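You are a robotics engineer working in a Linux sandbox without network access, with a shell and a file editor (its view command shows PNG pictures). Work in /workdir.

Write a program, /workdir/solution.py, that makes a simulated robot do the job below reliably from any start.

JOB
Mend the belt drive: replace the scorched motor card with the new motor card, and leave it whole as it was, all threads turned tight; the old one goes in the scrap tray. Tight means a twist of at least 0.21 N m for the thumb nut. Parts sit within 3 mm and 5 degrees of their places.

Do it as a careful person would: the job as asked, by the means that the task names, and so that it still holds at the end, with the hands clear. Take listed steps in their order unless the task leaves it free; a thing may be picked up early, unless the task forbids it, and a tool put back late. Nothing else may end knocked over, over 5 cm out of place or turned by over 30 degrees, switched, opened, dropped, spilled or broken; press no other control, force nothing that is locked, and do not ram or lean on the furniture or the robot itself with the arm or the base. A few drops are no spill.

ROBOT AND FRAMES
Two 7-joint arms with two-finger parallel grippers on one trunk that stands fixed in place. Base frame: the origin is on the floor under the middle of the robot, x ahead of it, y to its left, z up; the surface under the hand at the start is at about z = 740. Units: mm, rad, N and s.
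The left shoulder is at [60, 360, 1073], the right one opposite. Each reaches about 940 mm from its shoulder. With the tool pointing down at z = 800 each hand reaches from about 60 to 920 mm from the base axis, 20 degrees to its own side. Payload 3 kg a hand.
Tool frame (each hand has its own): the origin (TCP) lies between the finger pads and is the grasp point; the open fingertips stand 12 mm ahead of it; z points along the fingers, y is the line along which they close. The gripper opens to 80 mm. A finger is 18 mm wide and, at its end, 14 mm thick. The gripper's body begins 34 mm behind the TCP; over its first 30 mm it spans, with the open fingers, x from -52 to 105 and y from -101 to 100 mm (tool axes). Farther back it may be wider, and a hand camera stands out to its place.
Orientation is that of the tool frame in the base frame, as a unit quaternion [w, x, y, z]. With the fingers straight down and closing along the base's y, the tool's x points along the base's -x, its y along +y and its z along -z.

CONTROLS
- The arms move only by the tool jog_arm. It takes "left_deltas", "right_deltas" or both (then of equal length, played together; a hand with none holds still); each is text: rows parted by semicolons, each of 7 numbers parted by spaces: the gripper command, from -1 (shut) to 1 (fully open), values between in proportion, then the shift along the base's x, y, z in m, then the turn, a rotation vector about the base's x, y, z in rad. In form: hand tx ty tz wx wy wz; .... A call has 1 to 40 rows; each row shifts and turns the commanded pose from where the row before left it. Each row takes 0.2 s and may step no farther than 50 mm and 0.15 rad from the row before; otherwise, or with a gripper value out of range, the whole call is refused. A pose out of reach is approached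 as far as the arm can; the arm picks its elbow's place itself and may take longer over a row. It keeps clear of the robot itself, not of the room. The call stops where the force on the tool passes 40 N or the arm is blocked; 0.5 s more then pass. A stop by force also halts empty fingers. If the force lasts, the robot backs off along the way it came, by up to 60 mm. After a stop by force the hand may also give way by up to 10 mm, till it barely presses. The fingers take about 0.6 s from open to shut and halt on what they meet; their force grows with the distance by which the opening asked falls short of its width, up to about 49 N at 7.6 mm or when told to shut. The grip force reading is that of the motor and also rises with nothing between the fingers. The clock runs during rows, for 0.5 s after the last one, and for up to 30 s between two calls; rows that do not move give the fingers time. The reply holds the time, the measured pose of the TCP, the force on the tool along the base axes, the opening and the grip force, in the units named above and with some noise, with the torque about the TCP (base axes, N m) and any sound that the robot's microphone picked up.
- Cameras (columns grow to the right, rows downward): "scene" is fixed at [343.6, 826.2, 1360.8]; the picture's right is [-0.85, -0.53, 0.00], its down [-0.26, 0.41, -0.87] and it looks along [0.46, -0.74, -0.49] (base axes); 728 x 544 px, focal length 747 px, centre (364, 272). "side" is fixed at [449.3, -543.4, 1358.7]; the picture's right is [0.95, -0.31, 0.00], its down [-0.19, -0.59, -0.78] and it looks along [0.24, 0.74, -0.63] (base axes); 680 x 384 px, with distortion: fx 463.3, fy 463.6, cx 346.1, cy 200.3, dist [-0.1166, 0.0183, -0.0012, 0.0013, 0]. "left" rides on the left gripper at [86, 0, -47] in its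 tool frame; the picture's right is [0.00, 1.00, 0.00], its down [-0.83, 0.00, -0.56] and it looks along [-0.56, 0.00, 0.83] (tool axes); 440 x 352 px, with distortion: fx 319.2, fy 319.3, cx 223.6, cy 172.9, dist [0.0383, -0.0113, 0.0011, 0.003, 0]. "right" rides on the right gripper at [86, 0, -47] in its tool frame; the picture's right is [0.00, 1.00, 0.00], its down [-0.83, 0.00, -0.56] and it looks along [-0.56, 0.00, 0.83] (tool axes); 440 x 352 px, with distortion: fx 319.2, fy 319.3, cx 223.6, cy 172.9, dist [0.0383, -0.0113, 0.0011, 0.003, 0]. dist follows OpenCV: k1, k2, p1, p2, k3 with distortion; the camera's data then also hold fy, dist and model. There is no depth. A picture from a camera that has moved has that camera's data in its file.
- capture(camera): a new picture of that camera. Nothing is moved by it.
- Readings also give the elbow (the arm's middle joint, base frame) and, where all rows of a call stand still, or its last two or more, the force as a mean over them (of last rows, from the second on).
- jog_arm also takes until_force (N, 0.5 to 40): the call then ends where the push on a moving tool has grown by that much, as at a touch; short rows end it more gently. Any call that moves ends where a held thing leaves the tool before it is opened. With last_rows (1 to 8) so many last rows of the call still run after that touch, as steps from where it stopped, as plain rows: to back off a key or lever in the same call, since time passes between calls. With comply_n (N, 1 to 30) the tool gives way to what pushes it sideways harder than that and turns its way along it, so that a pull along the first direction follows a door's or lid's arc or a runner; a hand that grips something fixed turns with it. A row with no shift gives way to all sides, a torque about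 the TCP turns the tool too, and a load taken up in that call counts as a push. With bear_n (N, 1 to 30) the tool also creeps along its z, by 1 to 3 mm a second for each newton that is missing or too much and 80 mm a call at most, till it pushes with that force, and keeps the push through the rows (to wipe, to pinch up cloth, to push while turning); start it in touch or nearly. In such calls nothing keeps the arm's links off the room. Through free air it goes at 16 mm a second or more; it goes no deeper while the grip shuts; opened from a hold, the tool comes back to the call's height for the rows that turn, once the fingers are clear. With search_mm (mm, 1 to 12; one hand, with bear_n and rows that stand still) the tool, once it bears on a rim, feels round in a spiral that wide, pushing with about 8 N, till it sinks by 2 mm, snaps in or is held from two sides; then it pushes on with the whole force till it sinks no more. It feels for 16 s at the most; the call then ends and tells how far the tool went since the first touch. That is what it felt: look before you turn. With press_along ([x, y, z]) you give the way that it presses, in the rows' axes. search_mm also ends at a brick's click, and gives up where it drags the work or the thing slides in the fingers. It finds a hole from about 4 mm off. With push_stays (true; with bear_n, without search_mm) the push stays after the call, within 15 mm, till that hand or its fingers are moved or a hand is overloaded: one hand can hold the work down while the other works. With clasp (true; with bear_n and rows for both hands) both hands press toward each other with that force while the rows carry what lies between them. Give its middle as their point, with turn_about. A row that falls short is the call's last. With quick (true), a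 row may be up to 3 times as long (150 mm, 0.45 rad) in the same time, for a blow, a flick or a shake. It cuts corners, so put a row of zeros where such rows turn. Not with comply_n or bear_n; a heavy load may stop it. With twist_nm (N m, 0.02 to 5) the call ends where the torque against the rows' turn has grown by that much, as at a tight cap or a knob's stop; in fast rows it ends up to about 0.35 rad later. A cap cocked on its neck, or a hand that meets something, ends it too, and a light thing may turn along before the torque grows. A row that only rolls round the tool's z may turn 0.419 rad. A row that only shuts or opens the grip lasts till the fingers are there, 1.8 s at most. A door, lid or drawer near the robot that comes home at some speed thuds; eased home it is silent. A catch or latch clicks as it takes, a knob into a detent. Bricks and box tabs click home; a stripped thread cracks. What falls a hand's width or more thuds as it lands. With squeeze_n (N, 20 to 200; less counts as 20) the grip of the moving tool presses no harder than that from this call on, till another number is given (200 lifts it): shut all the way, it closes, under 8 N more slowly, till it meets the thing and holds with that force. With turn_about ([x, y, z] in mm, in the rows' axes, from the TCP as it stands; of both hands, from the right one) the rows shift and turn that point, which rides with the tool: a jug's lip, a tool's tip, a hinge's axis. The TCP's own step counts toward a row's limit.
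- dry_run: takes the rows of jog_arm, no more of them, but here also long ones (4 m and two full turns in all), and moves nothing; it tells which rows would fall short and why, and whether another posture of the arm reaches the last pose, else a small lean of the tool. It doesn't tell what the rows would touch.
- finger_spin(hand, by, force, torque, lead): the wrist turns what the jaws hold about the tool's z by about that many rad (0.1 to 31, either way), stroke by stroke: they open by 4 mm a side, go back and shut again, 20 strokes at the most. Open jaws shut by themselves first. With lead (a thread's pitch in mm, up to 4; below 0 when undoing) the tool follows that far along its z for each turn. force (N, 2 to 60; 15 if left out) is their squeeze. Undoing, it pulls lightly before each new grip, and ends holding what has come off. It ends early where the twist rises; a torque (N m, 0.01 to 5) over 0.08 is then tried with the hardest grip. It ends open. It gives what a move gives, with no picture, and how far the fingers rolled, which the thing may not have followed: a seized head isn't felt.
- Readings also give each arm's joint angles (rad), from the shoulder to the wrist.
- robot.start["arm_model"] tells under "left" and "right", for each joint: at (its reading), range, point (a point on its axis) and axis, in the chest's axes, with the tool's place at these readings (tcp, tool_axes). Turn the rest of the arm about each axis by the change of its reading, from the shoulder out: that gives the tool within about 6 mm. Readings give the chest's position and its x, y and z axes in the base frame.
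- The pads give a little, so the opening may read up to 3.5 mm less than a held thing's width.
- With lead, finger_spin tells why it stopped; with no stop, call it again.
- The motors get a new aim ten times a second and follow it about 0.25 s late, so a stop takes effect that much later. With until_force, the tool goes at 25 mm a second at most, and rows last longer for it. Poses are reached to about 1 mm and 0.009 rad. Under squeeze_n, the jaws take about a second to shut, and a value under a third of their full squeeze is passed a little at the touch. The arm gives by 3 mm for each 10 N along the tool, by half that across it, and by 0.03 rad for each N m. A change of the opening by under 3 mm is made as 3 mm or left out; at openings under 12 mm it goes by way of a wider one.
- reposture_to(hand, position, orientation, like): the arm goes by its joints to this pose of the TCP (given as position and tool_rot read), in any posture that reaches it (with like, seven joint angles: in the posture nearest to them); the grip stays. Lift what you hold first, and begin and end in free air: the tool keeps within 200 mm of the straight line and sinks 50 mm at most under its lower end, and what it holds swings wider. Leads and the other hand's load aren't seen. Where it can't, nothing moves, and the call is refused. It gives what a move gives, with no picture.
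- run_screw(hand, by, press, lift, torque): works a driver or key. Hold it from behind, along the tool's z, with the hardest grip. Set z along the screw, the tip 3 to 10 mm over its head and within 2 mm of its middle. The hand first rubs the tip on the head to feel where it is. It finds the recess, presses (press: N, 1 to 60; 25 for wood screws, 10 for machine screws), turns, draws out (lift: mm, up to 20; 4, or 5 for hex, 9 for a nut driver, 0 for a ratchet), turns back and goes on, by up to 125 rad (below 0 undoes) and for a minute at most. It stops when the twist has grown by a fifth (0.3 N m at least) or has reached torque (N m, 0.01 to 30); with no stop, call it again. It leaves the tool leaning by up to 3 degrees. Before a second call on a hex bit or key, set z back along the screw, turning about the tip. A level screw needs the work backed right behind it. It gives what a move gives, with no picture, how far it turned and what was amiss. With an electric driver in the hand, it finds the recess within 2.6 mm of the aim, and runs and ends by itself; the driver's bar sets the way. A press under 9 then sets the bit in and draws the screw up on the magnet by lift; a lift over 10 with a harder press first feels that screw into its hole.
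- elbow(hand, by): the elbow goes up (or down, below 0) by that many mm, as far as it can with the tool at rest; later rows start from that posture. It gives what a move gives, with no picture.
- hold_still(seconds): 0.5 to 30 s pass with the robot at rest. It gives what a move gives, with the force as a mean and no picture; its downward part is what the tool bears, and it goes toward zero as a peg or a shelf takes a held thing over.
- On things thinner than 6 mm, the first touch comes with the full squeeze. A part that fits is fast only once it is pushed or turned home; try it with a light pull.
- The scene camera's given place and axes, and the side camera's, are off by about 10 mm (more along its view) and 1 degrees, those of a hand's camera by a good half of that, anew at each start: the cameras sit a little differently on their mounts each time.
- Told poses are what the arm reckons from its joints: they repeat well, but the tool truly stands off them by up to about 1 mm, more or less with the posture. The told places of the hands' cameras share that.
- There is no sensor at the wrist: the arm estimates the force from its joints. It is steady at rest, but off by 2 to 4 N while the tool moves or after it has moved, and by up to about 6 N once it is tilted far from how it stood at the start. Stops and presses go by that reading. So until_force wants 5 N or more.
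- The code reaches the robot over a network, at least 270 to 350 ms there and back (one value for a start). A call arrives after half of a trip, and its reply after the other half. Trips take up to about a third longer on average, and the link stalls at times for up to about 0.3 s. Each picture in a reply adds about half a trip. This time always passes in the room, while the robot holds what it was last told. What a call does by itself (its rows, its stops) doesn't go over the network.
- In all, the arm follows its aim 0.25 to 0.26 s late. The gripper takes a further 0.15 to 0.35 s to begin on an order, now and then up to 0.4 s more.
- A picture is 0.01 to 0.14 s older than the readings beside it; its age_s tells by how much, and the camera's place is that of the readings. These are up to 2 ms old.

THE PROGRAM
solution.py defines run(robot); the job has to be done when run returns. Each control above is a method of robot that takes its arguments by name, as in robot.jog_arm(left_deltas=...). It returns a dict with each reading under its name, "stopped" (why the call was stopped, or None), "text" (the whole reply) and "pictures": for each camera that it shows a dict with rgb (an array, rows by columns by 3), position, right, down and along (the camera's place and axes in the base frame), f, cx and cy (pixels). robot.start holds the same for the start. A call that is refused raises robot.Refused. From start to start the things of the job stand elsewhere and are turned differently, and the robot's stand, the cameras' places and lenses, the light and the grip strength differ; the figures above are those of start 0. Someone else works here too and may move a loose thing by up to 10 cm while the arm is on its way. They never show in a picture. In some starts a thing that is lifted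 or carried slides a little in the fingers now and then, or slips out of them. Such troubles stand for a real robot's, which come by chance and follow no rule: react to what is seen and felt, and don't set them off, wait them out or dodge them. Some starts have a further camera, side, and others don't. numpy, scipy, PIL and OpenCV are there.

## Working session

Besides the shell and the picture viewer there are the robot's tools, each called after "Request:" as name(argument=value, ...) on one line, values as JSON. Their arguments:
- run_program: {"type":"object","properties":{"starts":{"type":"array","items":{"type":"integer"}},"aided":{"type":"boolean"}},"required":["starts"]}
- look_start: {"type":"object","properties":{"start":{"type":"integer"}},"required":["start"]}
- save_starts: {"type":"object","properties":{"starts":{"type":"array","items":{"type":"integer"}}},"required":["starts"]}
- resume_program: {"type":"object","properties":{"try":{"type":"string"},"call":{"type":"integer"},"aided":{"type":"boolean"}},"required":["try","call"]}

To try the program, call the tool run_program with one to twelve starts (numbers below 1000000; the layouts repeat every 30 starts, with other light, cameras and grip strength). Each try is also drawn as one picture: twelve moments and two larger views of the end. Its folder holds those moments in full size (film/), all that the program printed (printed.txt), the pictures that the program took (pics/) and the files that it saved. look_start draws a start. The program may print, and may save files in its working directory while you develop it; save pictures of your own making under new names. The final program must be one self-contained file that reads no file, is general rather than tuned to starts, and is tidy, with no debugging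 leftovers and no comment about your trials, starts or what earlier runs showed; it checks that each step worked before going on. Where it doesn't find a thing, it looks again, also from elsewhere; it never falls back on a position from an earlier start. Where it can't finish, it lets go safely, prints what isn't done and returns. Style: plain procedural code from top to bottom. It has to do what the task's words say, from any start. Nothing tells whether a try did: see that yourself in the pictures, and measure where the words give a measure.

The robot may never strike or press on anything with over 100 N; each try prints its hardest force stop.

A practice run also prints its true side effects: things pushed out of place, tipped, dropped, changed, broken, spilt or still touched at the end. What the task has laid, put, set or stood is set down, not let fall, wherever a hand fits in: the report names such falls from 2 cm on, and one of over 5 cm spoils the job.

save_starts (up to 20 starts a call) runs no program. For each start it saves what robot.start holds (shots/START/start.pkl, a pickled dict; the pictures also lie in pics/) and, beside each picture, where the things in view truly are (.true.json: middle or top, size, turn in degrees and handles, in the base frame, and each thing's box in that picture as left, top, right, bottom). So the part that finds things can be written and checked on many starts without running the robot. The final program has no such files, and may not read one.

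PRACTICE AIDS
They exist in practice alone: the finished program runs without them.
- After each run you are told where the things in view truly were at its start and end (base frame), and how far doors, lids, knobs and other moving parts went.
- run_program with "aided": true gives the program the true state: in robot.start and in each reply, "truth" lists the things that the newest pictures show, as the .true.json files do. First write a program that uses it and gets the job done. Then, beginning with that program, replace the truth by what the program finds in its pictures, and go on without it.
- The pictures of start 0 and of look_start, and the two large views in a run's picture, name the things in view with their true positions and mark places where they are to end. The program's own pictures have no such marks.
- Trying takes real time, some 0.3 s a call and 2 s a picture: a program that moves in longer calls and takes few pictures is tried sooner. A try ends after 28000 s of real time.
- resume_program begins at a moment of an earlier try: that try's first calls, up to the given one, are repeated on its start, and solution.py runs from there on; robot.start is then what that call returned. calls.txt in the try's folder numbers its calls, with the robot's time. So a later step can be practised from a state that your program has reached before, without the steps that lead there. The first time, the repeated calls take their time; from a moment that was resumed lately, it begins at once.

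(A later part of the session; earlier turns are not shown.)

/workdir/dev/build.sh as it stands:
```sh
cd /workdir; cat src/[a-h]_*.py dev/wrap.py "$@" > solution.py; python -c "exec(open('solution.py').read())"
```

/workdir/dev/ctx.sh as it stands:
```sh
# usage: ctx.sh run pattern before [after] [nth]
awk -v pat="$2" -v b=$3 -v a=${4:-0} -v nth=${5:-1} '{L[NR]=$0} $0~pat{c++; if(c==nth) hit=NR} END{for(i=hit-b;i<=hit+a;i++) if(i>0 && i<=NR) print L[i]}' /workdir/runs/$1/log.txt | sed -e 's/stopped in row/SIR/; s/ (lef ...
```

```bash
cd /workdir && cat src/d_motion.py src/e_plan.py
```

```text
# ---------------------------------------------------------------- moving the arms

SIDE = {'left': 1, 'right': -1}
REACH = 708.0
CLEAR_HEIGHT = 910.0
link = {}
jaws = {'left': 80, 'right': 80}
held = {'left': None, 'right': None}


class Setback(Exception):
    """A step did not go as it should have."""


def reading(hand, name):
    return link['reading'][f'{hand}_{name}']


def pose_of(hand):
    w, x, y, z = reading(hand, 'tool_rot')
    T = frame(*reading(hand, 'position'))
    T[:3, :3] = Rotation.from_quat([x, y, z, w]).as_matrix()
    return T


def shoulder(hand):
    return np.array([60.0, 360.0 * SIDE[hand], 1073.0])


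def bearing(hand, point):
    x, y = np.asarray(point)[:2] - shoulder(hand)[:2]
    return np.degrees(np.arctan2(y, x))


def attitude(hand, T):
    """The tool's lean from straight down, as a rotation vector, and its heading, unwound as the wrist has it."""
    lean = unit(np.cross([0, 0, -1], T[:3, 2])) * (180 - tilt_of(T))
    middle = bearing(hand, T[:3, 3]) - 45 * SIDE[hand]
    return lean, middle + wrap(yaw_of(nudge([0, 0, 0, *-lean]) @ T) + 180 - middle)


def spare_reach(hand, T):
    """How many mm the arm could stretch beyond T; below zero where it does not get there."""
    wrist = T[:3, 3] - 207 * T[:3, 2] - shoulder(hand)
    along = wrist @ T[:3, 2]
    stretch = np.hypot(along, np.linalg.norm(wrist - along * T[:3, 2]) - 88)
    twist = attitude(hand, T)[1] - bearing(hand, T[:3, 3]) + 45 * SIDE[hand]
    return REACH - stretch if stretch > 330 and abs(twist) < 152 else -1000.0


def send(hand, steps, **options):
    """Plays steps of (opening, tool frame) from the present pose. Returns why the arm stopped, if it did."""
    aim = pose_of(hand)
    for first in range(0, len(steps), 40):
        rows = []
        for jaws[hand], T in steps[first:first + 40]:
            shift = np.round(T[:3, 3] - aim[:3, 3], 1)
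            turn = np.round(np.radians(turn_between(aim, T)), 3)
            aim = moved(turned(aim, np.degrees(turn)), *shift)
            rows.append(' '.join(f'{v:.4f}' for v in (jaws[hand] / 40 - 1, *shift / 1000, *turn)))
        link['reading'] = link['robot'].jog_arm(**{f'{hand}_deltas': '; '.join(rows)}, **options)
        if link['reading']['stopped']:
            return link['reading']['stopped']
    return None


def route(hand, stations, pace=45.0, opening=None):
    """Steps from the present pose through the stations, easing in and out of each."""
    A, opening = pose_of(hand), jaws[hand] if opening is None else opening
    steps = [] if opening == jaws[hand] else [(opening, A)]
    for B in stations:
        (lean_a, yaw_a), (lean_b, yaw_b) = attitude(hand, A), attitude(hand, B)
        turn = np.hypot(np.linalg.norm(lean_b - lean_a), yaw_b - yaw_a)
        count = int(max(gap(A, B)[0] / pace, turn / min(pace / 3, 7.5))) + 1
        weights = np.minimum(np.minimum(np.arange(count + 1), np.arange(count, -1, -1)) + 0.5, 1)
        for t in np.cumsum(weights) / weights.sum() if count > 1 else [1.0]:
            T = fingers_down(*(1 - t) * A[:3, 3] + t * B[:3, 3], (1 - t) * yaw_a + t * yaw_b)
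            steps.append((opening, turned(T, (1 - t) * lean_a + t * lean_b)))
        A = B
    return steps


def hand_over(hand):
    """Notes that the hand no longer holds its load, which is now on the bench below it. Returns the load."""
    hold, held[hand] = held[hand], None
    thing, T = hold['thing'], pose_of(hand) @ hold['grasp']
    thing['pose'] = frame(*centre_of(thing['shape'], T)[:2], TABLE, yaw_of(T))
    return thing


def check_hold(hand):
    if held[hand] and reading(hand, 'width') < held[hand]['width'] - 4:
        thing = hand_over(hand)
        thing['fallen'] = True
        raise Setback(f"the {thing['name']} slipped out of the fingers")


def go(hand, *stations, pace=45.0, opening=None, slack=10.0):
    """Moves through free air, and makes sure that the hand arrived."""
    stopped = send(hand, route(hand, stations, pace, opening))
    check_hold(hand)
    if stopped:
        raise Setback(f'the {hand} arm was stopped on its way')
    here = pose_of(hand)
    if gap(here, stations[-1])[0] > slack or gap(here, stations[-1])[1] > 5:
        send(hand, route(hand, [moved(here, *(here - stations[-1])[:3, 3])]))
        raise Setback(f'the {hand} arm fell short')


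def clear_height(hand, T):
    """The height at which the hand, held as in T, and its load pass over everything on the bench."""
    points = [[0, 0, 25]] + [c for s in HAND for c in s['corners']]
    if held[hand]:
        points += list(apply(held[hand]['grasp'], held[hand]['thing']['shape']['corners']))
    return CLEAR_HEIGHT + T[2, 3] - apply(T, points)[:, 2].min()


def idle_pose(hand):
    return fingers_down(400, 520 * SIDE[hand], 1100)


def unwind(hand):
    """High over the bench, brings the arm back to its plain posture."""
    here = pose_of(hand)
    go(hand, at_height(here, max(here[2, 3], 1020)), slack=60)
    T = idle_pose(hand)
    x, y, z, w = Rotation.from_matrix(T[:3, :3]).as_quat().tolist()
    side = float(np.radians(bearing(hand, T[:3, 3])))
    link['reading'] = link['robot'].reposture_to(hand=hand, position=T[:3, 3].tolist(), orientation=[w, x, y, z],
                                                 like=[side, -0.4, 0, 2.3, 0, 1.2, side])


def travel(hand, T, opening=None):
    """Up to a height that clears the work, across, and down to T; the other hand makes way first."""
    other = 'left' if hand == 'right' else 'right'
    if gap(T, idle_pose(hand))[0] > 1 and gap(pose_of(other), idle_pose(other))[0] > 30:
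        travel(other, idle_pose(other))
    if abs(reading(hand, 'joint angles')[2]) > 1.3 and not held[hand]:
        unwind(hand)
    here, pace = pose_of(hand), 35 if held[hand] else 45
    if np.linalg.norm((T - here)[:2, 3]) < 12 and gap(here, T)[1] < 10:
        return go(hand, T, pace=pace, opening=opening)
    height = max(clear_height(hand, here), clear_height(hand, T))
    if here[2, 3] < height - 3 and opening not in (None, jaws[hand]):
        go(hand, at_height(here, height))
    stations = [at_height(S, height) for S in (pose_of(hand), T) if S[2, 3] < height - 3]
    return go(hand, *stations, T, pace=pace, opening=opening)


def settle(hand, T, within=0.8):
    """Steers the measured pose onto T, always from above, so that the joints' play lies as it will further down."""
    go(hand, T, pace=25)
    for _ in range(3):
        if np.linalg.norm((pose_of(hand) - T)[:2, 3]) < within and gap(pose_of(hand), T)[1] < within:
            break
        go(hand, moved(T, z=6), T, pace=6.5)


def feel(hand, rise, force=6.0, pace=5.0):
    """Moves slowly up or down until something pushes back. Tells whether something did."""
    stopped = send(hand, route(hand, [moved(pose_of(hand), z=rise)], pace), until_force=force)
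    check_hold(hand)
    return bool(stopped)


def sink(hand, z, slack):
    """Feels gently down to the height z. Tells whether the hand came within slack of it."""
    for pace in (1.6, 0.8):
        feel(hand, z - pose_of(hand)[2, 3], pace=pace)
        if pose_of(hand)[2, 3] < z + slack:
            return True
    return False


def set_jaws(hand, opening, **options):
    send(hand, [(opening, pose_of(hand))], **options)
    return reading(hand, 'width')


def roll_steps(start, opening, angle):
    """Steps that roll the tool by the angle, anticlockwise seen from above."""
    count = int(abs(angle) / 23) + 1
    return [(opening, start @ frame(yaw=-angle * t)) for t in np.arange(1, count + 1) / count]


def wrist_angle(hand):
    return np.degrees(reading(hand, 'joint angles')[6])


def photograph(hand, mask_load=True):
    picture = link['robot'].capture(camera=hand)['pictures'][hand]
    return make_view(hand, picture, pose_of(hand), reading(hand, 'width'), held[hand] if mask_load else None)


def view_from(hand, T):
    travel(hand, T, None if held[hand] else 80)
    return photograph(hand)


def viewpoint(hand, point, distance, turn=0.0):
    """A tool frame from which the camera looks at the point, leaning outward as far as the reach asks."""
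    side = bearing(hand, point)
    for farther, lean in product((0, 60, 120, 200), range(0, 50, 5)):
        T = frame(yaw=side) @ frame(pitch=-lean) @ fingers_down(yaw=turn, pitch=10)
        T = moved(T, *(point - apply(T @ MOUNT, [0, 0, distance + farther])))
        if spare_reach(hand, T) > 8 and T[2, 3] > clear_height(hand, T) - 30:
            return T
    raise Setback(f'the {hand} hand cannot look there')


# ---------------------------------------------------------------- a map of the bench, and plans made on it

CELL = 4.0
GRID = np.stack(np.meshgrid(np.arange(380, 1200, CELL), np.arange(-660, 900, CELL), TABLE, indexing='ij'), -1)[:, :, 0]
bare, strange = np.zeros((2, *GRID.shape[:2]), bool)


def cells(points):
    at = np.round((points[..., :2] - GRID[0, 0, :2]) / CELL).astype(int)
    return np.clip(at[..., 0], 0, bare.shape[0] - 1), np.clip(at[..., 1], 0, bare.shape[1] - 1)


def grown(image, margin):
    size = 2 * int(round(margin / CELL)) + 1
    return cv2.dilate(image.astype(np.float32), cv2.getStructuringElement(cv2.MORPH_ELLIPSE, (size, size)))


def chart(view, things):
    """Notes where the picture shows the bare bench, and where it shows something other than these things."""
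    seen = apply(inv(camera(view)), GRID)
    uv = pixels(view, seen)
    ok = open_to_view(view, uv, 3) & (seen[..., 2] > 50)
    known = np.any([render(view, t['shape'], inv(camera(view)) @ t['pose']) < 255 for t in things], 0)
    known = cv2.dilate(known.astype(np.uint8), np.ones((21, 21), np.uint8)) > 0
    column, row = np.round(uv[ok]).astype(int).T
    green = view['colours'][row, column] == GREEN
    bare[ok] |= green
    strange[ok] |= ~green & ~known[row, column]
    for t in things:
        bare[grown(footprint(t['shape']['solids'], t['pose']), 16) > 0] = True
    bare[grown(grown(bare, 24) == 0, 24) == 0] = True


def distance_to(mask):
    return cv2.distanceTransform((~mask).astype(np.uint8), cv2.DIST_L2, 3) * CELL


def footprint(solids, T):
    mask = np.zeros(bare.shape, np.uint8)
    rows, columns = cells(apply(T, np.concatenate([s['corners'] for s in solids])))
    return cv2.fillConvexPoly(mask, cv2.convexHull(np.c_[columns, rows].astype(np.int32)), 1) > 0


def relief(placed):
    """Heights over the bench with these (solids, pose) on it. Off its edges, what is not known rises steeply."""
    (front, right), (_, left) = np.percentile(GRID[bare][::7, :2], (0.3, 99.7), axis=0)
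    x, y = GRID[..., 0], GRID[..., 1]
    unknown = strange & ~bare & (x > front + 40) & (np.abs(y - right + 35) > 55) & (np.abs(y - left - 35) > 55)
    heights = np.minimum(np.cumsum(unknown, 0) * 3 * CELL, 270) * unknown
    for solids, T in placed:
        for s in solids:
            heights = np.maximum(heights, footprint([s], T) * (apply(T, s['corners'])[:, 2].max() - TABLE))
    return heights


def lattice(solids, spacing=14.0):
    """Points that fill the solids' boxes."""
    boxes = [(s['corners'].min(0), s['corners'].max(0)) for s in solids]
    axes = [[np.linspace(a, b, int((b - a) / spacing) + 2) for a, b in zip(*ends)] for ends in boxes]
    return np.concatenate([np.stack(np.meshgrid(*a), -1).reshape(-1, 3) for a in axes])


def fingers(opening):
    return box(0, 0, 18, opening + 28, -12, 12, DARK)


HAND_POINTS = lattice(HAND)
FOREARM = np.array(list(product(range(-40, 250, 20), range(-60, 131, 20))))


def above(points, heights):
    return (points[:, 2] - TABLE > heights[cells(points)] + 5).all()


def hand_clear(T, heights):
    return above(apply(T, HAND_POINTS), heights)


def hand_fits(hand, T, heights, spare=4.0):
    """Whether the arm reaches T with the hand, the wrist and the forearm clear of everything."""
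    if spare_reach(hand, T) <= spare or not hand_clear(T, heights):
        return False
    behind = T[:3, 3] - 207 * T[:3, 2]
    hinge = unit(np.cross(T[:3, 2], shoulder(hand) - behind))
    wrist = behind + 88 * np.cross(hinge, T[:3, 2])
    return above(wrist - 56 * Z + FOREARM @ [unit(shoulder(hand) - wrist), hinge], heights)


def on_bench(but=None):
    return [t for t in THINGS if t['on'] is None and t is not but and t is not old_card]


def standing(*things):
    return [(t['shape']['solids'], t['pose']) for t in things]


def grips(thing):
    return [thing['grip'], frame(yaw=180) @ thing['grip']]


def between(A, B, t):
    return frame(*(1 - t) * A[:3, 3] + t * B[:3, 3], yaw_of(A) + t * wrap(yaw_of(B) - yaw_of(A)))


def plan_carry(start, end, others):
    """Stations along which the drive passes, just above the bench, without meeting anything."""
    blocked = (grown(relief(others), 8) > 0) & ~(grown(footprint(BASE, start) | footprint(BASE, end), 4) > 0)
    outline = lattice([box(0, 0, 180, 122, 0, 0, LIGHT)], 8)
    (x0, y0), (x1, y1) = start[:2, 3], end[:2, 3]
    ways = [[]] + [[frame(x + back, y, TABLE, yaw_of(T))] for back in (0, -40)
                   for x, y in ((x1, y0), (x0, y1), ((x0 + x1) / 2, (y0 + y1) / 2)) for T in (start, end)]
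    for way in ways:
        stations = [start] + way + [end]
        poses = [between(A, B, t) for A, B in zip(stations, stations[1:]) for t in np.linspace(0, 1, 15)]
        if not any(blocked[cells(apply(T, outline))].any() for T in poses):
            return stations[1:]
    return None


def plan_laying(hand, grasp, heights):
    """The tool frame at which the held card leans with its foot on the tray's floor, and how far it slants."""
    choices = product((0, 8, 16, 24), (25, 32, 18), (0, 12, -12), (0, 15, -15), (0, 180), (0, 180), (1, -1))
    for slant, lean, skew, along, side, flip, sign in choices:
        if (skew and along) or (sign < 0 and not slant):
            continue
        lift = 4 + 68.5 * np.sin(np.radians(slant))
        foot = tray['pose'] @ frame(yaw=side + skew) @ frame(along, 33, lift, roll=lean)
        T = foot @ frame(yaw=flip, pitch=sign * slant) @ inv(grasp)
        if hand_fits(hand, T, heights) and hand_clear(T @ frame(z=-30), heights):
            return T, slant
    return None, 90


def plan_scrapping(W):
    """The hand and grip that take the old card from the drive at W to the tray, with the laying and its slant."""
    heights = grown(relief([(CLOSED, W)] + standing(holder)), 16)
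    plans = [(hand, grip, *plan_laying(hand, inv(grip), heights)) for hand, grip in zip(SIDE, grips(old_card))
             if spare_reach(hand, W @ old_card['seat'] @ grip) > 15]
    return min(plans, key=lambda plan: plan[3])


def pinch_on_tab():
    """A grip on the ends of the new card's tab, in the holder's frame, leaning only as far as the reach asks."""
    pinches = []
    for back, skew, lean in product((2, 5, 8), (0, 7, -7), range(20, 56, 5)):
        corner = 12 * np.cos(np.radians(lean)) + 9 * np.sin(np.radians(lean))
        pinches.append(fingers_down(0, -back, HOLDER_Z + 60.5 + corner, 90 + skew, -lean))
    return max(pinches, key=lambda pinch: min(spare_reach('left', holder['pose'] @ pinch), 7))


def card_within_reach(H, heights, spare):
    return any(hand_fits('left', H @ frame(z=HOLDER_Z) @ grip, heights, spare) for grip in grips(new_card))


def plan_fetch(heights):
    """Where the holder has to stand for the new card to be taken from above."""
    H, pinch = holder['pose'], pinch_on_tab()
    if card_within_reach(H, heights, 8):
        return H
    outline = lattice(HOLDER[:1], 8)
    toward = wrap(bearing('left', H[:3, 3]) - yaw_of(H) - 90)
    headings = sorted((-15, -8, 0, 8, 15), key=lambda a: abs(a - toward))
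    for distance, heading in product(range(30, 190, 10), headings):
        T = H @ frame(yaw=heading) @ frame(y=-distance) @ frame(yaw=-heading)
        if (card_within_reach(T, heights, 18) and not heights[cells(apply(T, outline))].any()
                and hand_clear(T @ pinch, heights) and hand_clear(H @ pinch, heights)):
            return T
    return None


def plan_push(home, heights):
    """Tool frames between which the open fingertips push the empty holder as near to home as the arm reaches."""
    H, pushes = holder['pose'], []
    leans = [(90, -lean) for lean in (0, 12, 20)] + [(-90, lean) for lean in (12, 20)]
    for skew, (yaw, pitch) in product((0, 8, -8), leans):
        sine, cosine = abs(np.sin(np.radians(pitch))), np.cos(np.radians(pitch))
        pusher = frame(yaw=skew) @ fingers_down(0, -24 - 12 * sine - 9 * cosine, 2.5 + 12 * cosine + 9 * sine, yaw, pitch)
        start = H @ frame(y=-16) @ pusher
        for share in np.arange(1, 0.15, -0.05):
            end = between(H, home, share) @ pusher
            if hand_fits('left', start, heights) and hand_fits('left', end, heights):
                pushes.append((share, start, end))
                break
    return max(pushes, key=lambda push: push[0], default=(0, None, None))[1:]


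def fill_bench(W, fetched, laying, margin, spread):
    """For each part a hand, a grip that also suits its seat in the drive at W, and a place on the bare bench."""
    placed, plans = [(CLOSED, W), (holder['shape']['solids'], fetched)] + standing(tray), []
    shadow = [dict(corners=apply(laying, s['corners']) * [1, 1, 0] + [0, 0, TABLE + 1]) for s in HAND]
    elbow_room = [([cylinder(0, 0, 120, 0, 1, OTHER)], fetched), (shadow, np.eye(4))]
    ground = grown(~bare, 12) == 0
    places = GRID[::3, ::3][ground[::3, ::3]]
    for thing in PARKING_ORDER:
        heights = relief(placed + elbow_room if thing is cover else placed)
        cost = spread * np.abs(places[:, 1] - W[1, 3])
        if thing is cover or thing is plate:
            cost += places[:, 0]
        else:  # small parts lie back from the edge, with room for the hand all round them
            cost += np.abs(places[:, 0] - W[0, 3] - 10) - 2 * np.minimum(distance_to(heights > 90)[cells(places)], 180)
        free, heights = ground & (grown(heights, margin) == 0), grown(heights, 14)
        choices = [(hand, grip) for hand, grip in product(thing['hands'], grips(thing))
                   if spare_reach(hand, W @ thing['seat'] @ grip) > 10]
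        options = ((hand, grip, T) for T in free_poses(floor_space(thing), places[np.argsort(cost)], free)
                   for hand, grip in choices if hand_fits(hand, T @ grip, heights, 25))
        plans.append(next(options, None))
        if plans[-1] is None:
            return None
        placed.append((thing['shape']['solids'] + floor_space(thing), plans[-1][2]))
    return plans


def plan_parking(W, fetched, laying, margins):
    """Fills the bench from the drive outward, or else from its ends inward, with the widest margin that fits."""
    tries = (fill_bench(W, fetched, laying, margin, spread) for margin in margins for spread in (0.3, -0.3))
    return next(filter(None, tries), None)


def floor_space(thing):
    """What the thing and the open fingers round it cover, as a low slab."""
    corners = np.r_[thing['shape']['corners'], apply(thing['grip'], fingers(thing['opening'])['corners'])]
    low, high = corners.min(0)[:2], corners.max(0)[:2]
    return [box(*(low + high) / 2, *(high - low), 0, 1, OTHER)]


def free_poses(solids, places, free, yaws=(-90, 0, -45, -135, 180, 45)):
    outline, places = lattice(solids, 10), places[free[cells(places)]]
    fits = [free[cells(places[:, None] + apply(frame(yaw=yaw), outline))].all(1) for yaw in yaws]
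    return (frame(*places[i], yaws[k]) for i, k in np.argwhere(np.transpose(fits)))


def work_spots(others):
    """Places for the drive, clear of the others, at which the left hand reaches its nuts and the card's slot."""
    ground = (grown(~bare, 12) == 0) & (grown(relief(others), 20) == 0)
    outline = lattice(BASE, 8)
    spots = []
    for y, yaw in product(range(-80, 300, 20), (-90, -70, -110)):
        row = (frame(x, y, TABLE, yaw) for x in range(560, 780, 8))
        spots += islice((W for W in row if ground[cells(apply(W, outline))].all()), 0, 9, 4)
    return [W for W in spots if all(spare_reach('left', W @ t['seat'] @ t['grip']) > 15 for t in nuts + [new_card])]


def plan_side_step(thing):
    """A place for the drive that leaves a part on the bench much more room than it has now: one, or none."""
    def room(W):
        return min(distance_to(footprint(BASE, W))[cells(middle_of(thing))], 130)

    others, start = standing(holder, tray, thing), drive['pose']
    spots = sorted(work_spots(others), key=lambda W: 0.1 * sum(gap(start, W)) - room(W))
    return [W for W in spots if room(W) > room(start) + 30 and plan_carry(start, W, others)][:1]


def plan_work_spot():
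    """A place for the drive within easy reach that leaves room for all the rest of the job."""
    spots = sorted(work_spots(standing(holder, tray)),
                   key=lambda W: W[0, 3] + 0.3 * abs(W[1, 3] - 40) + 2 * abs(yaw_of(W) + 90))
    best, least_slant = None, 90
    for margin in (16, 10):
        for W in spots:
            fetched = plan_fetch(grown(relief([(CLOSED, W)] + standing(tray)), margin))
            if fetched is None or plan_carry(drive['pose'], W, standing(holder, tray)) is None:
                continue
            laying, slant = plan_scrapping(W)[2:]
            if slant < least_slant and plan_parking(W, fetched, laying, [margin]):
                best, least_slant = W, slant
            if least_slant <= 8:
                break
        if best is not None:
            return best
    raise Setback('there is no room on the bench to work on the drive')
```

```bash
cd /workdir && cp -r src dev/src_bak9 && sh dev/build.sh && grep -c truth src/*.py
```

```text
src/a_geom.py:0
src/b_parts.py:0
src/c_vision.py:0
src/d_motion.py:0
src/e_plan.py:0
src/f_handle.py:0
src/g_rescue.py:0
src/h_job.py:0
```

Request:
run_program(starts=[84,85,86,87,88,89,90,91,92,93,94,95])

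```text
start 84: the program ran to its end; ended at 1299 s after 518 calls; force stops 0; side effects: none; picture: runs/032_start84/film.png
truly, at the start (base frame, mm): drive chassis middle [687.0, 68.0, 810.0], turned -79.0 degrees; drive cover middle [687.0, 68.0, 842.0], turned -79.0 degrees; motor card middle [912.0, 406.0, 781.0], turned -122.0 degrees; thumb nut middle [672.0, 143.0, 878.0], turned -79.0 degrees; thumb nut middle [702.0, -8.0, 878.0], turned -79.0 degrees; scrap top [785.0, -222.0, 744.0], turned -107.0 degrees; scrap tray middle [785.0, -222.0, 752.0], turned -107.0 degrees
truly, at the end (base frame, mm): drive chassis middle [687.0, 66.0, 810.0], turned -79.0 degrees; drive cover middle [688.0, 66.0, 842.0], turned -79.0 degrees; motor card middle [687.0, 66.0, 791.0], turned -79.0 degrees; thumb nut middle [672.0, 142.0, 878.0], turned -67.0 degrees; thumb nut middle [702.0, -9.0, 878.0], turned -47.0 degrees; scorched motor card middle [805.0, -228.0, 747.0], turned -107.0 degrees; scrap top [785.0, -222.0, 744.0], turned -107.0 degrees; loupe middle [610.0, -680.0, 767.0], turned -90.0 degrees; swab tube middle [618.0, -750.0, 782.0], turned -90.0 degrees
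Setback: the card comb is no longer between the fingers.
sim 1298 real 2073 calls 518 pics 112

start 85: the program ran to its end; ended at 1411 s after 595 calls; force stops 0; side effects: none; picture: runs/032_start85/film.png
truly, at the start (base frame, mm): drive chassis middle [729.0, 76.0, 810.0], turned -55.0 degrees; drive cover middle [729.0, 76.0, 842.0], turned -55.0 degrees; motor card middle [829.0, 305.0, 781.0], turned -73.0 degrees; thumb nut middle [685.0, 139.0, 878.0], turned -55.0 degrees; thumb nut middle [773.0, 12.0, 878.0], turned -55.0 degrees; scrap top [765.0, -191.0, 744.0], turned -55.0 degrees; scrap tray middle [765.0, -191.0, 752.0], turned -55.0 degrees; card holder middle [829.0, 305.0, 752.0], turned -73.0 degrees
truly, at the end (base frame, mm): drive chassis middle [729.0, 76.0, 810.0], turned -55.0 degrees; drive cover middle [730.0, 77.0, 842.0], turned -55.0 degrees; motor card middle [729.0, 76.0, 791.0], turned -55.0 degrees; thumb nut middle [685.0, 139.0, 878.0], turned -53.0 degrees; thumb nut middle [773.0, 13.0, 878.0], turned -16.0 degrees; scorched motor card middle [781.0, -179.0, 747.0], turned -54.0 degrees; scrap top [765.0, -191.0, 744.0], turned -55.0 degrees; loupe middle [610.0, -680.0, 767.0], turned -90.0 degrees; swab tube middle [618.0, -750.0, 782.0], turned -90.0 degrees
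Setback: the fingers missed the fan plate.
sim 1411 real 2479 calls 595 pics 122

start 86: the program ran to its end; ended at 1442 s after 575 calls; force stops 0; side effects: none; picture: runs/032_start86/film.png
truly, at the start (base frame, mm): drive chassis middle [752.0, 233.0, 810.0], turned -96.0 degrees; drive cover middle [752.0, 233.0, 842.0], turned -96.0 degrees; motor card middle [913.0, 255.0, 781.0], turned -110.0 degrees; thumb nut middle [759.0, 309.0, 878.0], turned -96.0 degrees; thumb nut middle [744.0, 156.0, 878.0], turned -96.0 degrees; scrap top [809.0, -51.0, 744.0], turned 44.0 degrees; scrap tray middle [809.0, -51.0, 752.0], turned 44.0 degrees
truly, at the end (base frame, mm): drive chassis middle [752.0, 234.0, 810.0], turned -96.0 degrees; drive cover middle [752.0, 233.0, 842.0], turned -96.0 degrees; motor card middle [752.0, 234.0, 791.0], turned -96.0 degrees; thumb nut middle [759.0, 310.0, 878.0], turned -88.0 degrees; thumb nut middle [744.0, 157.0, 878.0], turned -90.0 degrees; scorched motor card middle [829.0, -62.0, 747.0], turned -136.0 degrees; scrap top [809.0, -51.0, 744.0], turned 44.0 degrees
Setback: the card comb is no longer between the fingers.
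Setback: the air filter slipped out of the fingers.
sim 1442 real 2365 calls 575 pics 126

start 87: the program ran to its end; ended at 1265 s after 514 calls; force stops 0; side effects: none; picture: runs/032_start87/film.png
truly, at the start (base frame, mm): drive chassis middle [712.0, 152.0, 810.0], turned -81.0 degrees; drive cover middle [712.0, 152.0, 842.0], turned -81.0 degrees; motor card middle [723.0, 501.0, 781.0], turned -53.0 degrees; thumb nut middle [700.0, 228.0, 878.0], turned -81.0 degrees; thumb nut middle [723.0, 76.0, 878.0], turned -81.0 degrees; scrap top [874.0, -139.0, 744.0], turned -124.0 degrees; scrap tray middle [874.0, -139.0, 752.0], turned -124.0 degrees
truly, at the end (base frame, mm): drive chassis middle [711.0, 153.0, 810.0], turned -82.0 degrees; drive cover middle [711.0, 153.0, 842.0], turned -82.0 degrees; motor card middle [711.0, 153.0, 791.0], turned -82.0 degrees; thumb nut middle [700.0, 230.0, 878.0], turned -77.0 degrees; thumb nut middle [722.0, 77.0, 878.0], turned -59.0 degrees; scorched motor card middle [875.0, -164.0, 747.0], turned -119.0 degrees; scrap top [874.0, -139.0, 744.0], turned -124.0 degrees; loupe middle [610.0, -630.0, 767.0], turned -90.0 degrees; swab tube middle [618.0, -700.0, 782.0], turned -90.0 degrees; air blower middle [683.0, -635.0, 801.0], turned -90.0 degrees
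Setback: the card comb slipped out of the fingers.
Setback: the cover slipped out of the fingers.
sim 1265 real 2058 calls 514 pics 112

start 88: the program ran to its end; ended at 1613 s after 627 calls; force stops 0; side effects: none; picture: runs/032_start88/film.png
truly, at the start (base frame, mm): drive chassis middle [738.0, 158.0, 810.0], turned -81.0 degrees; drive cover middle [738.0, 158.0, 842.0], turned -81.0 degrees; motor card middle [748.0, 441.0, 781.0], turned -84.0 degrees; thumb nut middle [725.0, 234.0, 878.0], turned -81.0 degrees; thumb nut middle [750.0, 82.0, 878.0], turned -81.0 degrees; scrap top [793.0, -94.0, 744.0], turned -59.0 degrees; card holder middle [748.0, 441.0, 752.0], turned -84.0 degrees; scrap tray middle [793.0, -94.0, 752.0], turned -59.0 degrees
truly, at the end (base frame, mm): drive chassis middle [738.0, 157.0, 810.0], turned -81.0 degrees; drive cover middle [739.0, 157.0, 842.0], turned -81.0 degrees; motor card middle [738.0, 157.0, 791.0], turned -81.0 degrees; thumb nut middle [726.0, 233.0, 878.0], turned -80.0 degrees; thumb nut middle [750.0, 81.0, 878.0], turned -63.0 degrees; scorched motor card middle [812.0, -84.0, 747.0], turned -59.0 degrees; scrap top [793.0, -94.0, 744.0], turned -59.0 degrees; loupe middle [610.0, -630.0, 767.0], turned -90.0 degrees; swab tube middle [618.0, -700.0, 782.0], turned -90.0 degrees; air blower middle [683.0, -635.0, 801.0], turned -90.0 degrees
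Setback: the fan plate slipped out of the fingers.
Setback: the fingers did not get round the fan plate.
Setback: the air filter slipped out of the fingers.
Setback: the air filter slipped out of the fingers.
Setback: the air filter slipped out of the fingers.
sim 1612 real 2592 calls 627 pics 137

start 89: the program ran to its end; ended at 1409 s after 556 calls; force stops 1, the hardest at 40 N; side effects: none; picture: runs/032_start89/film.png
truly, at the start (base frame, mm): drive chassis middle [750.0, 130.0, 810.0], turned -147.0 degrees; drive cover middle [750.0, 130.0, 842.0], turned -147.0 degrees; motor card middle [954.0, 237.0, 781.0], turned -116.0 degrees; thumb nut middle [815.0, 171.0, 878.0], turned -147.0 degrees; thumb nut middle [685.0, 88.0, 878.0], turned -147.0 degrees; scrap top [803.0, -217.0, 744.0], turned -129.0 degrees; scrap tray middle [803.0, -217.0, 752.0], turned -129.0 degrees
truly, at the end (base frame, mm): drive chassis middle [749.0, 128.0, 810.0], turned -147.0 degrees; drive cover middle [750.0, 128.0, 842.0], turned -147.0 degrees; motor card middle [749.0, 128.0, 791.0], turned -147.0 degrees; thumb nut middle [814.0, 171.0, 878.0], turned -131.0 degrees; thumb nut middle [685.0, 86.0, 878.0], turned -129.0 degrees; scorched motor card middle [817.0, -228.0, 747.0], turned -131.0 degrees; scrap top [803.0, -217.0, 744.0], turned -129.0 degrees
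Setback: the card comb is no longer between the fingers.
sim 1409 real 2371 calls 556 pics 117

start 90: the program ran to its end; ended at 1385 s after 524 calls; force stops 0; side effects: none; picture: runs/032_start90/film.png
truly, at the start (base frame, mm): drive chassis middle [739.0, 178.0, 810.0], turned -71.0 degrees; drive cover middle [739.0, 178.0, 842.0], turned -71.0 degrees; motor card middle [836.0, 451.0, 781.0], turned -102.0 degrees; thumb nut middle [714.0, 251.0, 878.0], turned -71.0 degrees; thumb nut middle [764.0, 106.0, 878.0], turned -71.0 degrees; scrap top [757.0, -99.0, 744.0], turned -90.0 degrees; scrap tray middle [757.0, -99.0, 752.0], turned -90.0 degrees
truly, at the end (base frame, mm): drive chassis middle [739.0, 180.0, 810.0], turned -70.0 degrees; drive cover middle [739.0, 179.0, 842.0], turned -71.0 degrees; thumb nut middle [713.0, 252.0, 878.0], turned -64.0 degrees; thumb nut middle [764.0, 107.0, 878.0], turned -65.0 degrees; scorched motor card middle [777.0, -83.0, 747.0], turned -91.0 degrees; scrap top [757.0, -100.0, 744.0], turned -90.0 degrees; loupe middle [610.0, -680.0, 767.0], turned -90.0 degrees; swab tube middle [618.0, -750.0, 782.0], turned -90.0 degrees
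Setback: the card comb does not come to rest in its place.
sim 1385 real 2185 calls 524 pics 113

start 91: the program ran to its end; ended at 1344 s after 540 calls; force stops 0; side effects: none; picture: runs/032_start91/film.png
truly, at the start (base frame, mm): drive chassis middle [762.0, 132.0, 810.0], turned -90.0 degrees; drive cover middle [762.0, 132.0, 842.0], turned -90.0 degrees; motor card middle [803.0, 373.0, 781.0], turned -122.0 degrees; thumb nut middle [762.0, 209.0, 878.0], turned -90.0 degrees; thumb nut middle [762.0, 55.0, 878.0], turned -90.0 degrees; scrap top [718.0, -82.0, 744.0], turned -18.0 degrees; scrap tray middle [718.0, -82.0, 752.0], turned -18.0 degrees; card holder middle [803.0, 373.0, 752.0], turned -122.0 degrees
truly, at the end (base frame, mm): drive chassis middle [763.0, 129.0, 810.0], turned -90.0 degrees; drive cover middle [762.0, 130.0, 842.0], turned -90.0 degrees; motor card middle [763.0, 129.0, 791.0], turned -90.0 degrees; thumb nut middle [762.0, 206.0, 878.0], turned -89.0 degrees; thumb nut middle [763.0, 52.0, 878.0], turned -82.0 degrees; scorched motor card middle [723.0, -62.0, 747.0], turned 162.0 degrees; scrap top [718.0, -82.0, 744.0], turned -18.0 degrees; loupe middle [610.0, -680.0, 767.0], turned -90.0 degrees; swab tube middle [618.0, -750.0, 782.0], turned -90.0 degrees
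Setback: the fan plate did not come down flat.
Setback: the card comb slipped out of the fingers.
solution.py:2067: UserWarning: Gimbal lock detected. Setting third angle to zero since it is not possible to uniquely determine all angles.
  if after: after(r, *a, **k)
sim 1344 real 2136 calls 540 pics 114

start 92: the program ran to its end; ended at 1284 s after 495 calls; force stops 0; side effects: none; picture: runs/032_start92/film.png
truly, at the start (base frame, mm): drive chassis middle [737.0, -78.0, 810.0], turned -103.0 degrees; drive cover middle [737.0, -78.0, 842.0], turned -103.0 degrees; motor card middle [889.0, 346.0, 781.0], turned -103.0 degrees; thumb nut middle [754.0, -3.0, 878.0], turned -103.0 degrees; thumb nut middle [719.0, -153.0, 878.0], turned -103.0 degrees; scrap top [816.0, -338.0, 744.0], turned -76.0 degrees
truly, at the end (base frame, mm): drive chassis middle [736.0, -77.0, 810.0], turned -103.0 degrees; drive cover middle [736.0, -78.0, 842.0], turned -103.0 degrees; motor card middle [736.0, -78.0, 791.0], turned -103.0 degrees; thumb nut middle [753.0, -2.0, 878.0], turned -98.0 degrees; thumb nut middle [719.0, -152.0, 878.0], turned -64.0 degrees; scorched motor card middle [836.0, -333.0, 747.0], turned -75.0 degrees; scrap top [816.0, -338.0, 744.0], turned -76.0 degrees
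sim 1283 real 2189 calls 495 pics 102

start 93: the program ran to its end; ended at 843 s after 324 calls; force stops 0; side effects: none; picture: runs/032_start93/film.png
truly, at the start (base frame, mm): drive chassis middle [739.0, 97.0, 810.0], turned -131.0 degrees; drive cover middle [739.0, 97.0, 842.0], turned -131.0 degrees; motor card middle [816.0, 361.0, 781.0], turned -78.0 degrees; thumb nut middle [790.0, 155.0, 878.0], turned -131.0 degrees; thumb nut middle [689.0, 39.0, 878.0], turned -131.0 degrees; scrap top [903.0, -200.0, 744.0], turned -118.0 degrees; card holder middle [816.0, 361.0, 752.0], turned -78.0 degrees; scrap tray middle [903.0, -200.0, 752.0], turned -118.0 degrees
truly, at the end (base frame, mm): drive chassis middle [679.0, 39.0, 810.0], turned -90.0 degrees; card comb middle [734.0, 154.0, 749.0], turned 90.0 degrees; card comb middle [679.0, -3.0, 814.0], turned -90.0 degrees; fan plate middle [668.0, 252.0, 750.0], turned -90.0 degrees; air filter middle [680.0, 408.0, 747.0], turned -90.0 degrees; drive cover middle [681.0, -325.0, 794.0], turned -90.0 degrees; speed card middle [709.0, 39.0, 791.0], turned -90.0 degrees; motor card middle [679.0, 39.0, 791.0], turned -90.0 degrees; brake card middle [649.0, 39.0, 791.0], turned -90.0 degrees; thumb nut middle [681.0, -279.0, 830.0], turned -45.0 degrees; thumb nut middle [681.0, -371.0, 830.0], turned -33.0 degrees; scorched motor card middle [920.0, -212.0, 747.0], turned -118.0 degrees; scrap top [903.0, -200.0, 744.0], turned -118.0 degrees
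Setback: the card comb slipped out of the fingers.
Setback: the card comb cannot be taken where it lies.
solution.py:2067: UserWarning: Gimbal lock detected. Setting third angle to zero since it is not possible to uniquely determine all angles.
  if after: after(r, *a, **k)
Setback: the card comb cannot be taken where it lies.
Setback: the card comb cannot be taken where it lies.
Setback: the card comb cannot be taken where it lies.
Setback: the card comb cannot be taken where it lies.
Setback: the card comb cannot be taken where it lies.
Setback: the card comb cannot be taken where it lies.
Not done: refit the card comb; refit the fan plate; refit the air filter; refit the cover; refit a thumb nut; refit a thumb nut; put the card holder back; put the drive back.
sim 843 real 1390 calls 324 pics 80

start 94: the program ran to its end; ended at 1322 s after 518 calls; force stops 0; side effects: none; picture: runs/032_start94/film.png
truly, at the start (base frame, mm): drive chassis middle [707.0, 110.0, 810.0], turned -82.0 degrees; drive cover middle [707.0, 110.0, 842.0], turned -82.0 degrees; motor card middle [746.0, 505.0, 781.0], turned -92.0 degrees; thumb nut middle [696.0, 187.0, 878.0], turned -82.0 degrees; thumb nut middle [717.0, 34.0, 878.0], turned -82.0 degrees; scrap top [870.0, -121.0, 744.0], turned -95.0 degrees; card holder middle [746.0, 505.0, 752.0], turned -92.0 degrees
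truly, at the end (base frame, mm): drive chassis middle [706.0, 110.0, 810.0], turned -83.0 degrees; drive cover middle [707.0, 110.0, 842.0], turned -83.0 degrees; motor card middle [706.0, 109.0, 791.0], turned -83.0 degrees; thumb nut middle [696.0, 186.0, 878.0], turned -67.0 degrees; thumb nut middle [716.0, 33.0, 878.0], turned -64.0 degrees; scorched motor card middle [885.0, -120.0, 747.0], turned 95.0 degrees; scrap top [870.0, -121.0, 744.0], turned -95.0 degrees; loupe middle [610.0, -630.0, 767.0], turned -90.0 degrees; swab tube middle [618.0, -700.0, 782.0], turned -90.0 degrees; air blower middle [683.0, -635.0, 801.0], turned -90.0 degrees
Setback: the thumb nut did not come down flat.
Setback: the cover slipped out of the fingers.
sim 1322 real 2127 calls 518 pics 112

start 95: the program ran to its end; ended at 1331 s after 508 calls; force stops 0; side effects: none; picture: runs/032_start95/film.png
truly, at the start (base frame, mm): drive chassis middle [761.0, 95.0, 810.0], turned -52.0 degrees; drive cover middle [761.0, 95.0, 842.0], turned -52.0 degrees; motor card middle [754.0, 369.0, 781.0], turned -61.0 degrees; thumb nut middle [714.0, 155.0, 878.0], turned -52.0 degrees; thumb nut middle [809.0, 34.0, 878.0], turned -52.0 degrees; scrap top [733.0, -180.0, 744.0], turned -110.0 degrees; scrap tray middle [733.0, -180.0, 752.0], turned -110.0 degrees
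truly, at the end (base frame, mm): drive chassis middle [760.0, 94.0, 810.0], turned -52.0 degrees; drive cover middle [760.0, 95.0, 842.0], turned -52.0 degrees; motor card middle [760.0, 94.0, 791.0], turned -52.0 degrees; thumb nut middle [713.0, 155.0, 878.0], turned -52.0 degrees; thumb nut middle [807.0, 33.0, 878.0], turned -33.0 degrees; scorched motor card middle [749.0, -188.0, 747.0], turned -108.0 degrees; scrap top [733.0, -180.0, 744.0], turned -110.0 degrees
Setback: the new card slipped out of the fingers.
sim 1331 real 2161 calls 508 pics 106
```

```bash
cd /workdir && grep -n -E '!!!!|STEP' runs/032_start93/log.txt | tail -22 && sh dev/ctx.sh 032_start93 'comb slipped' 12 40 1 230
```

```text
63:==== STEP 3 allot_parking  t=102 call=46
66:==== STEP 4 park thumb nut t=106 call=48
98:==== STEP 5 park thumb nut t=208 call=77
131:==== STEP 6 park cover t=304 call=107
152:==== STEP 7 park air filter t=344 call=123
174:==== STEP 8 park fan plate t=382 call=140
195:==== STEP 9 park card comb t=417 call=156
216:==== STEP 10 park card comb t=453 call=172
237:==== STEP 11 scrap_old_card  t=489 call=188
263:==== STEP 12 fit_new_card  t=536 call=207
304:==== STEP 13 refit card comb t=613 call=239
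338:==== STEP 14 refit card comb t=666 call=263
361:!!!! Setback: the card comb slipped out of the fingers.
372:!!!! Setback: the card comb cannot be taken where it lies.
382:!!!! Setback: the card comb cannot be taken where it lies.
392:!!!! Setback: the card comb cannot be taken where it lies.
402:!!!! Setback: the card comb cannot be taken where it lies.
412:!!!! Setback: the card comb cannot be taken where it lies.
422:!!!! Setback: the card comb cannot be taken where it lies.
432:!!!! Setback: the card comb cannot be taken where it lies.
433:==== STEP 15 withdraw  t=832 call=322
436:!!!! Not done: refit the card comb; refit the fan plate; refit the air filter; refit the cover; refit a thumb nut; refit a thumb nut; put the card holder back; put the drive back.
#271 l go<settle<descend [673.9, 502.3, 785.3] y-180 l22 e 0.6 -1.4 0.3|0.0 0.2 0.1 F 2 -1 -1 Tz -0.13 w 19.4 0.1 j-174 
#272 l go<settle<descend [673.0, 504.2, 785.2] y-180 l22 e -0.3 0.5 0.2|-0.1 -0.1 0.2 F 2 -0 0 Tz -0.06 w 19.4 0.1 j-174 
#273 l feel<sink<descend [672.9, 504.5, 762.3] y-180 l22 e -0.1 0.3 -0.7|-0.0 0.0 0.0 F 2 0 -0 Tz 0.05 w 19.4 0.0 j-173 
#274 PIC 58 left descend<reach_for<pick
   close-up card comb 0.98 0.87
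#275 l set_jaws<grasp<pick [673.0, 504.5, 762.5] y-180 l22 e 0.1 0.0 0.2|0.0 0.0 0.0 F 2 1 -0 Tz 0.0 w 12.9 47.0 j-173 
   took card comb (692.3 503.6 740.0|-90.2 0.0 0.0) [ 0.43  0.   -0.37  0.   -0.15  0.  ]
#276 l feel<lift<pick [673.3, 504.8, 773.2] y-180 l22 e 0.3 0.3 0.7|0.0 0.0 -0.0 F 3 -1 -0 Tz -0.24 w 12.9 47.3 j-173 
#277 l go<lift<pick [673.0, 505.1, 932.8] y-180 l22 e -0.3 0.3 -0.4|0.0 -0.1 0.0 F 2 -0 -2 Tz -0.24 w 12.5 47.0 j-183 
#278 PIC 59 left measure_grasp<pick<fetch
   grasp card comb [ 0.43  0.   -0.37  0.   -0.15  0.  ] ['0.34', '0.42', '0.42', '0.42'] (692.3 505.0 910.3|-90.0 -0.1 0.1)
#279 l go<travel<lower [660.7, 81.8, 933.4] y-180 l22 e 0.3 -0.1 0.2|0.3 0.2 0.1 F 2 -0 1 Tz -0.17 w 0.0 33.9 j-124 ['SIR 14: the held thing left the tool
!!!! Setback: the card comb slipped out of the fingers.
#280 l set_jaws<recover [660.4, 81.9, 933.5] y-180 l22 e -0.3 0.1 0.1|-0.1 -0.1 -0.0 F 2 -0 0 Tz -0.12 w 9.9 0.0 j-124 
#281 l go<travel<look_round [630.0, 103.5, 981.0] y-24 l10 e 0.3 -0.8 0.8|-0.1 0.2 0.1 F 2 2 -1 Tz -0.17 w 80.2 0.0 j3 
#282 PIC 60 left look_round<find_part<make_ready
#283 l go<travel<look_round [641.5, 43.0, 979.2] y46 l10 e -0.0 0.8 -1.0|0.4 -0.1 -0.0 F 3 1 -2 Tz 0.03 w 80.2 0.0 j69 
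#284 PIC 61 left look_round<find_part<make_ready
#285 l go<travel<look_round [684.5, 136.2, 980.7] y-94 l10 e 0.6 -0.5 0.5|0.1 0.4 -0.2 F 2 -1 -0 Tz -0.06 w 80.2 0.0 j-62 
#286 PIC 62 left look_round<find_part<make_ready
   locate card comb 3 6 0.97 (732.7 145.4 747.2|92.5 83.6 10.2)
   rescue card comb None
   shove card comb None
!!!! Setback: the card comb cannot be taken where it lies.
#287 l go<travel<look_round [680.6, 171.2, 978.5] y-17 l10 e -0.7 0.2 -0.2|0.2 -0.2 0.3 F 2 -1 -1 Tz 0.24 w 80.2 0.1 j3 
#288 PIC 63 left look_round<find_part<make_ready
#289 l go<travel<look_round [701.0, 111.3, 978.6] y53 l10 e 0.1 0.4 -0.1|-0.3 0.1 -0.1 F 2 -0 -2 Tz -0.01 w 80.2 0.1 j67 
#290 PIC 64 left look_round<find_part<make_ready
#291 l go<travel<look_round [730.8, 210.3, 978.4] y-87 l10 e -0.3 0.3 -0.3|-0.2 -0.0 -0.1 F 3 0 -1 Tz 0.13 w 80.2 0.1 j-63 
#292 PIC 65 left look_round<find_part<make_ready
   locate card comb 3 6 0.87 (732.6 144.9 747.3|81.7 90.0 0.0)
   rescue card comb None
   shove card comb None
!!!! Setback: the card comb cannot be taken where it lies.
#293 l go<travel<look_round [681.4, 170.1, 978.2] y-17 l10 e 0.1 -0.5 0.5|0.0 -0.1 0.2 F 3 -0 -1 Tz 0.0 w 80.2 0.1 j3 
#294 PIC 66 left look_round<find_part<make_ready
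#295 l go<travel<look_round [701.0, 111.2, 977.4] y53 l10 e 0.1 0.6 -0.3|-0.3 0.0 0.3 F 3 1 -2 Tz 0.06 w 80.2 0.1 j67 
#296 PIC 67 left look_round<find_part<make_ready
#297 l go<travel<look_round [731.3, 209.1, 977.4] y-87 l10 e 0.3 -0.5 -0.3|0.1 0.0 -0.4 F 2 1 -0 Tz 0.05 w 80.2 0.0 j-63 
#298 PIC 68 left look_round<find_part<make_ready
   locate card comb 3 6 0.86 (732.7 144.9 747.3|81.7 90.0 0.0)
   rescue card comb None
   shove card comb None
!!!! Setback: the card comb cannot be taken where it lies.
#299 l go<travel<look_round [681.4, 170.5, 977.7] y-17 l10 e -0.0 -0.1 -0.0|0.2 -0.2 -0.2 F 3 1 -2 Tz 0.12 w 80.2 0.1 j2 
#300 PIC 69 left look_round<find_part<make_ready
#301 l go<travel<look_round [700.5, 109.6, 978.8] y53 l10 e -0.5 -0.9 1.1|-0.0 -0.2 0.2 F 2 0 -1 Tz -0.02 w 80.2 0.1 j68 
#302 PIC 70 left look_round<find_part<make_ready
#303 l go<travel<look_round [731.5, 210.3, 977.1] y-87 l10 e 0.3 0.8 -0.6|0.1 -0.1 0.1 F 2 -1 0 Tz -0.1 w 80.2 0.0 j-63 
#304 PIC 71 left look_round<find_part<make_ready
   locate card comb 3 6 0.87 (732.7 144.7 747.3|81.7 90.0 0.0)
   rescue card comb None
   shove card comb None
```

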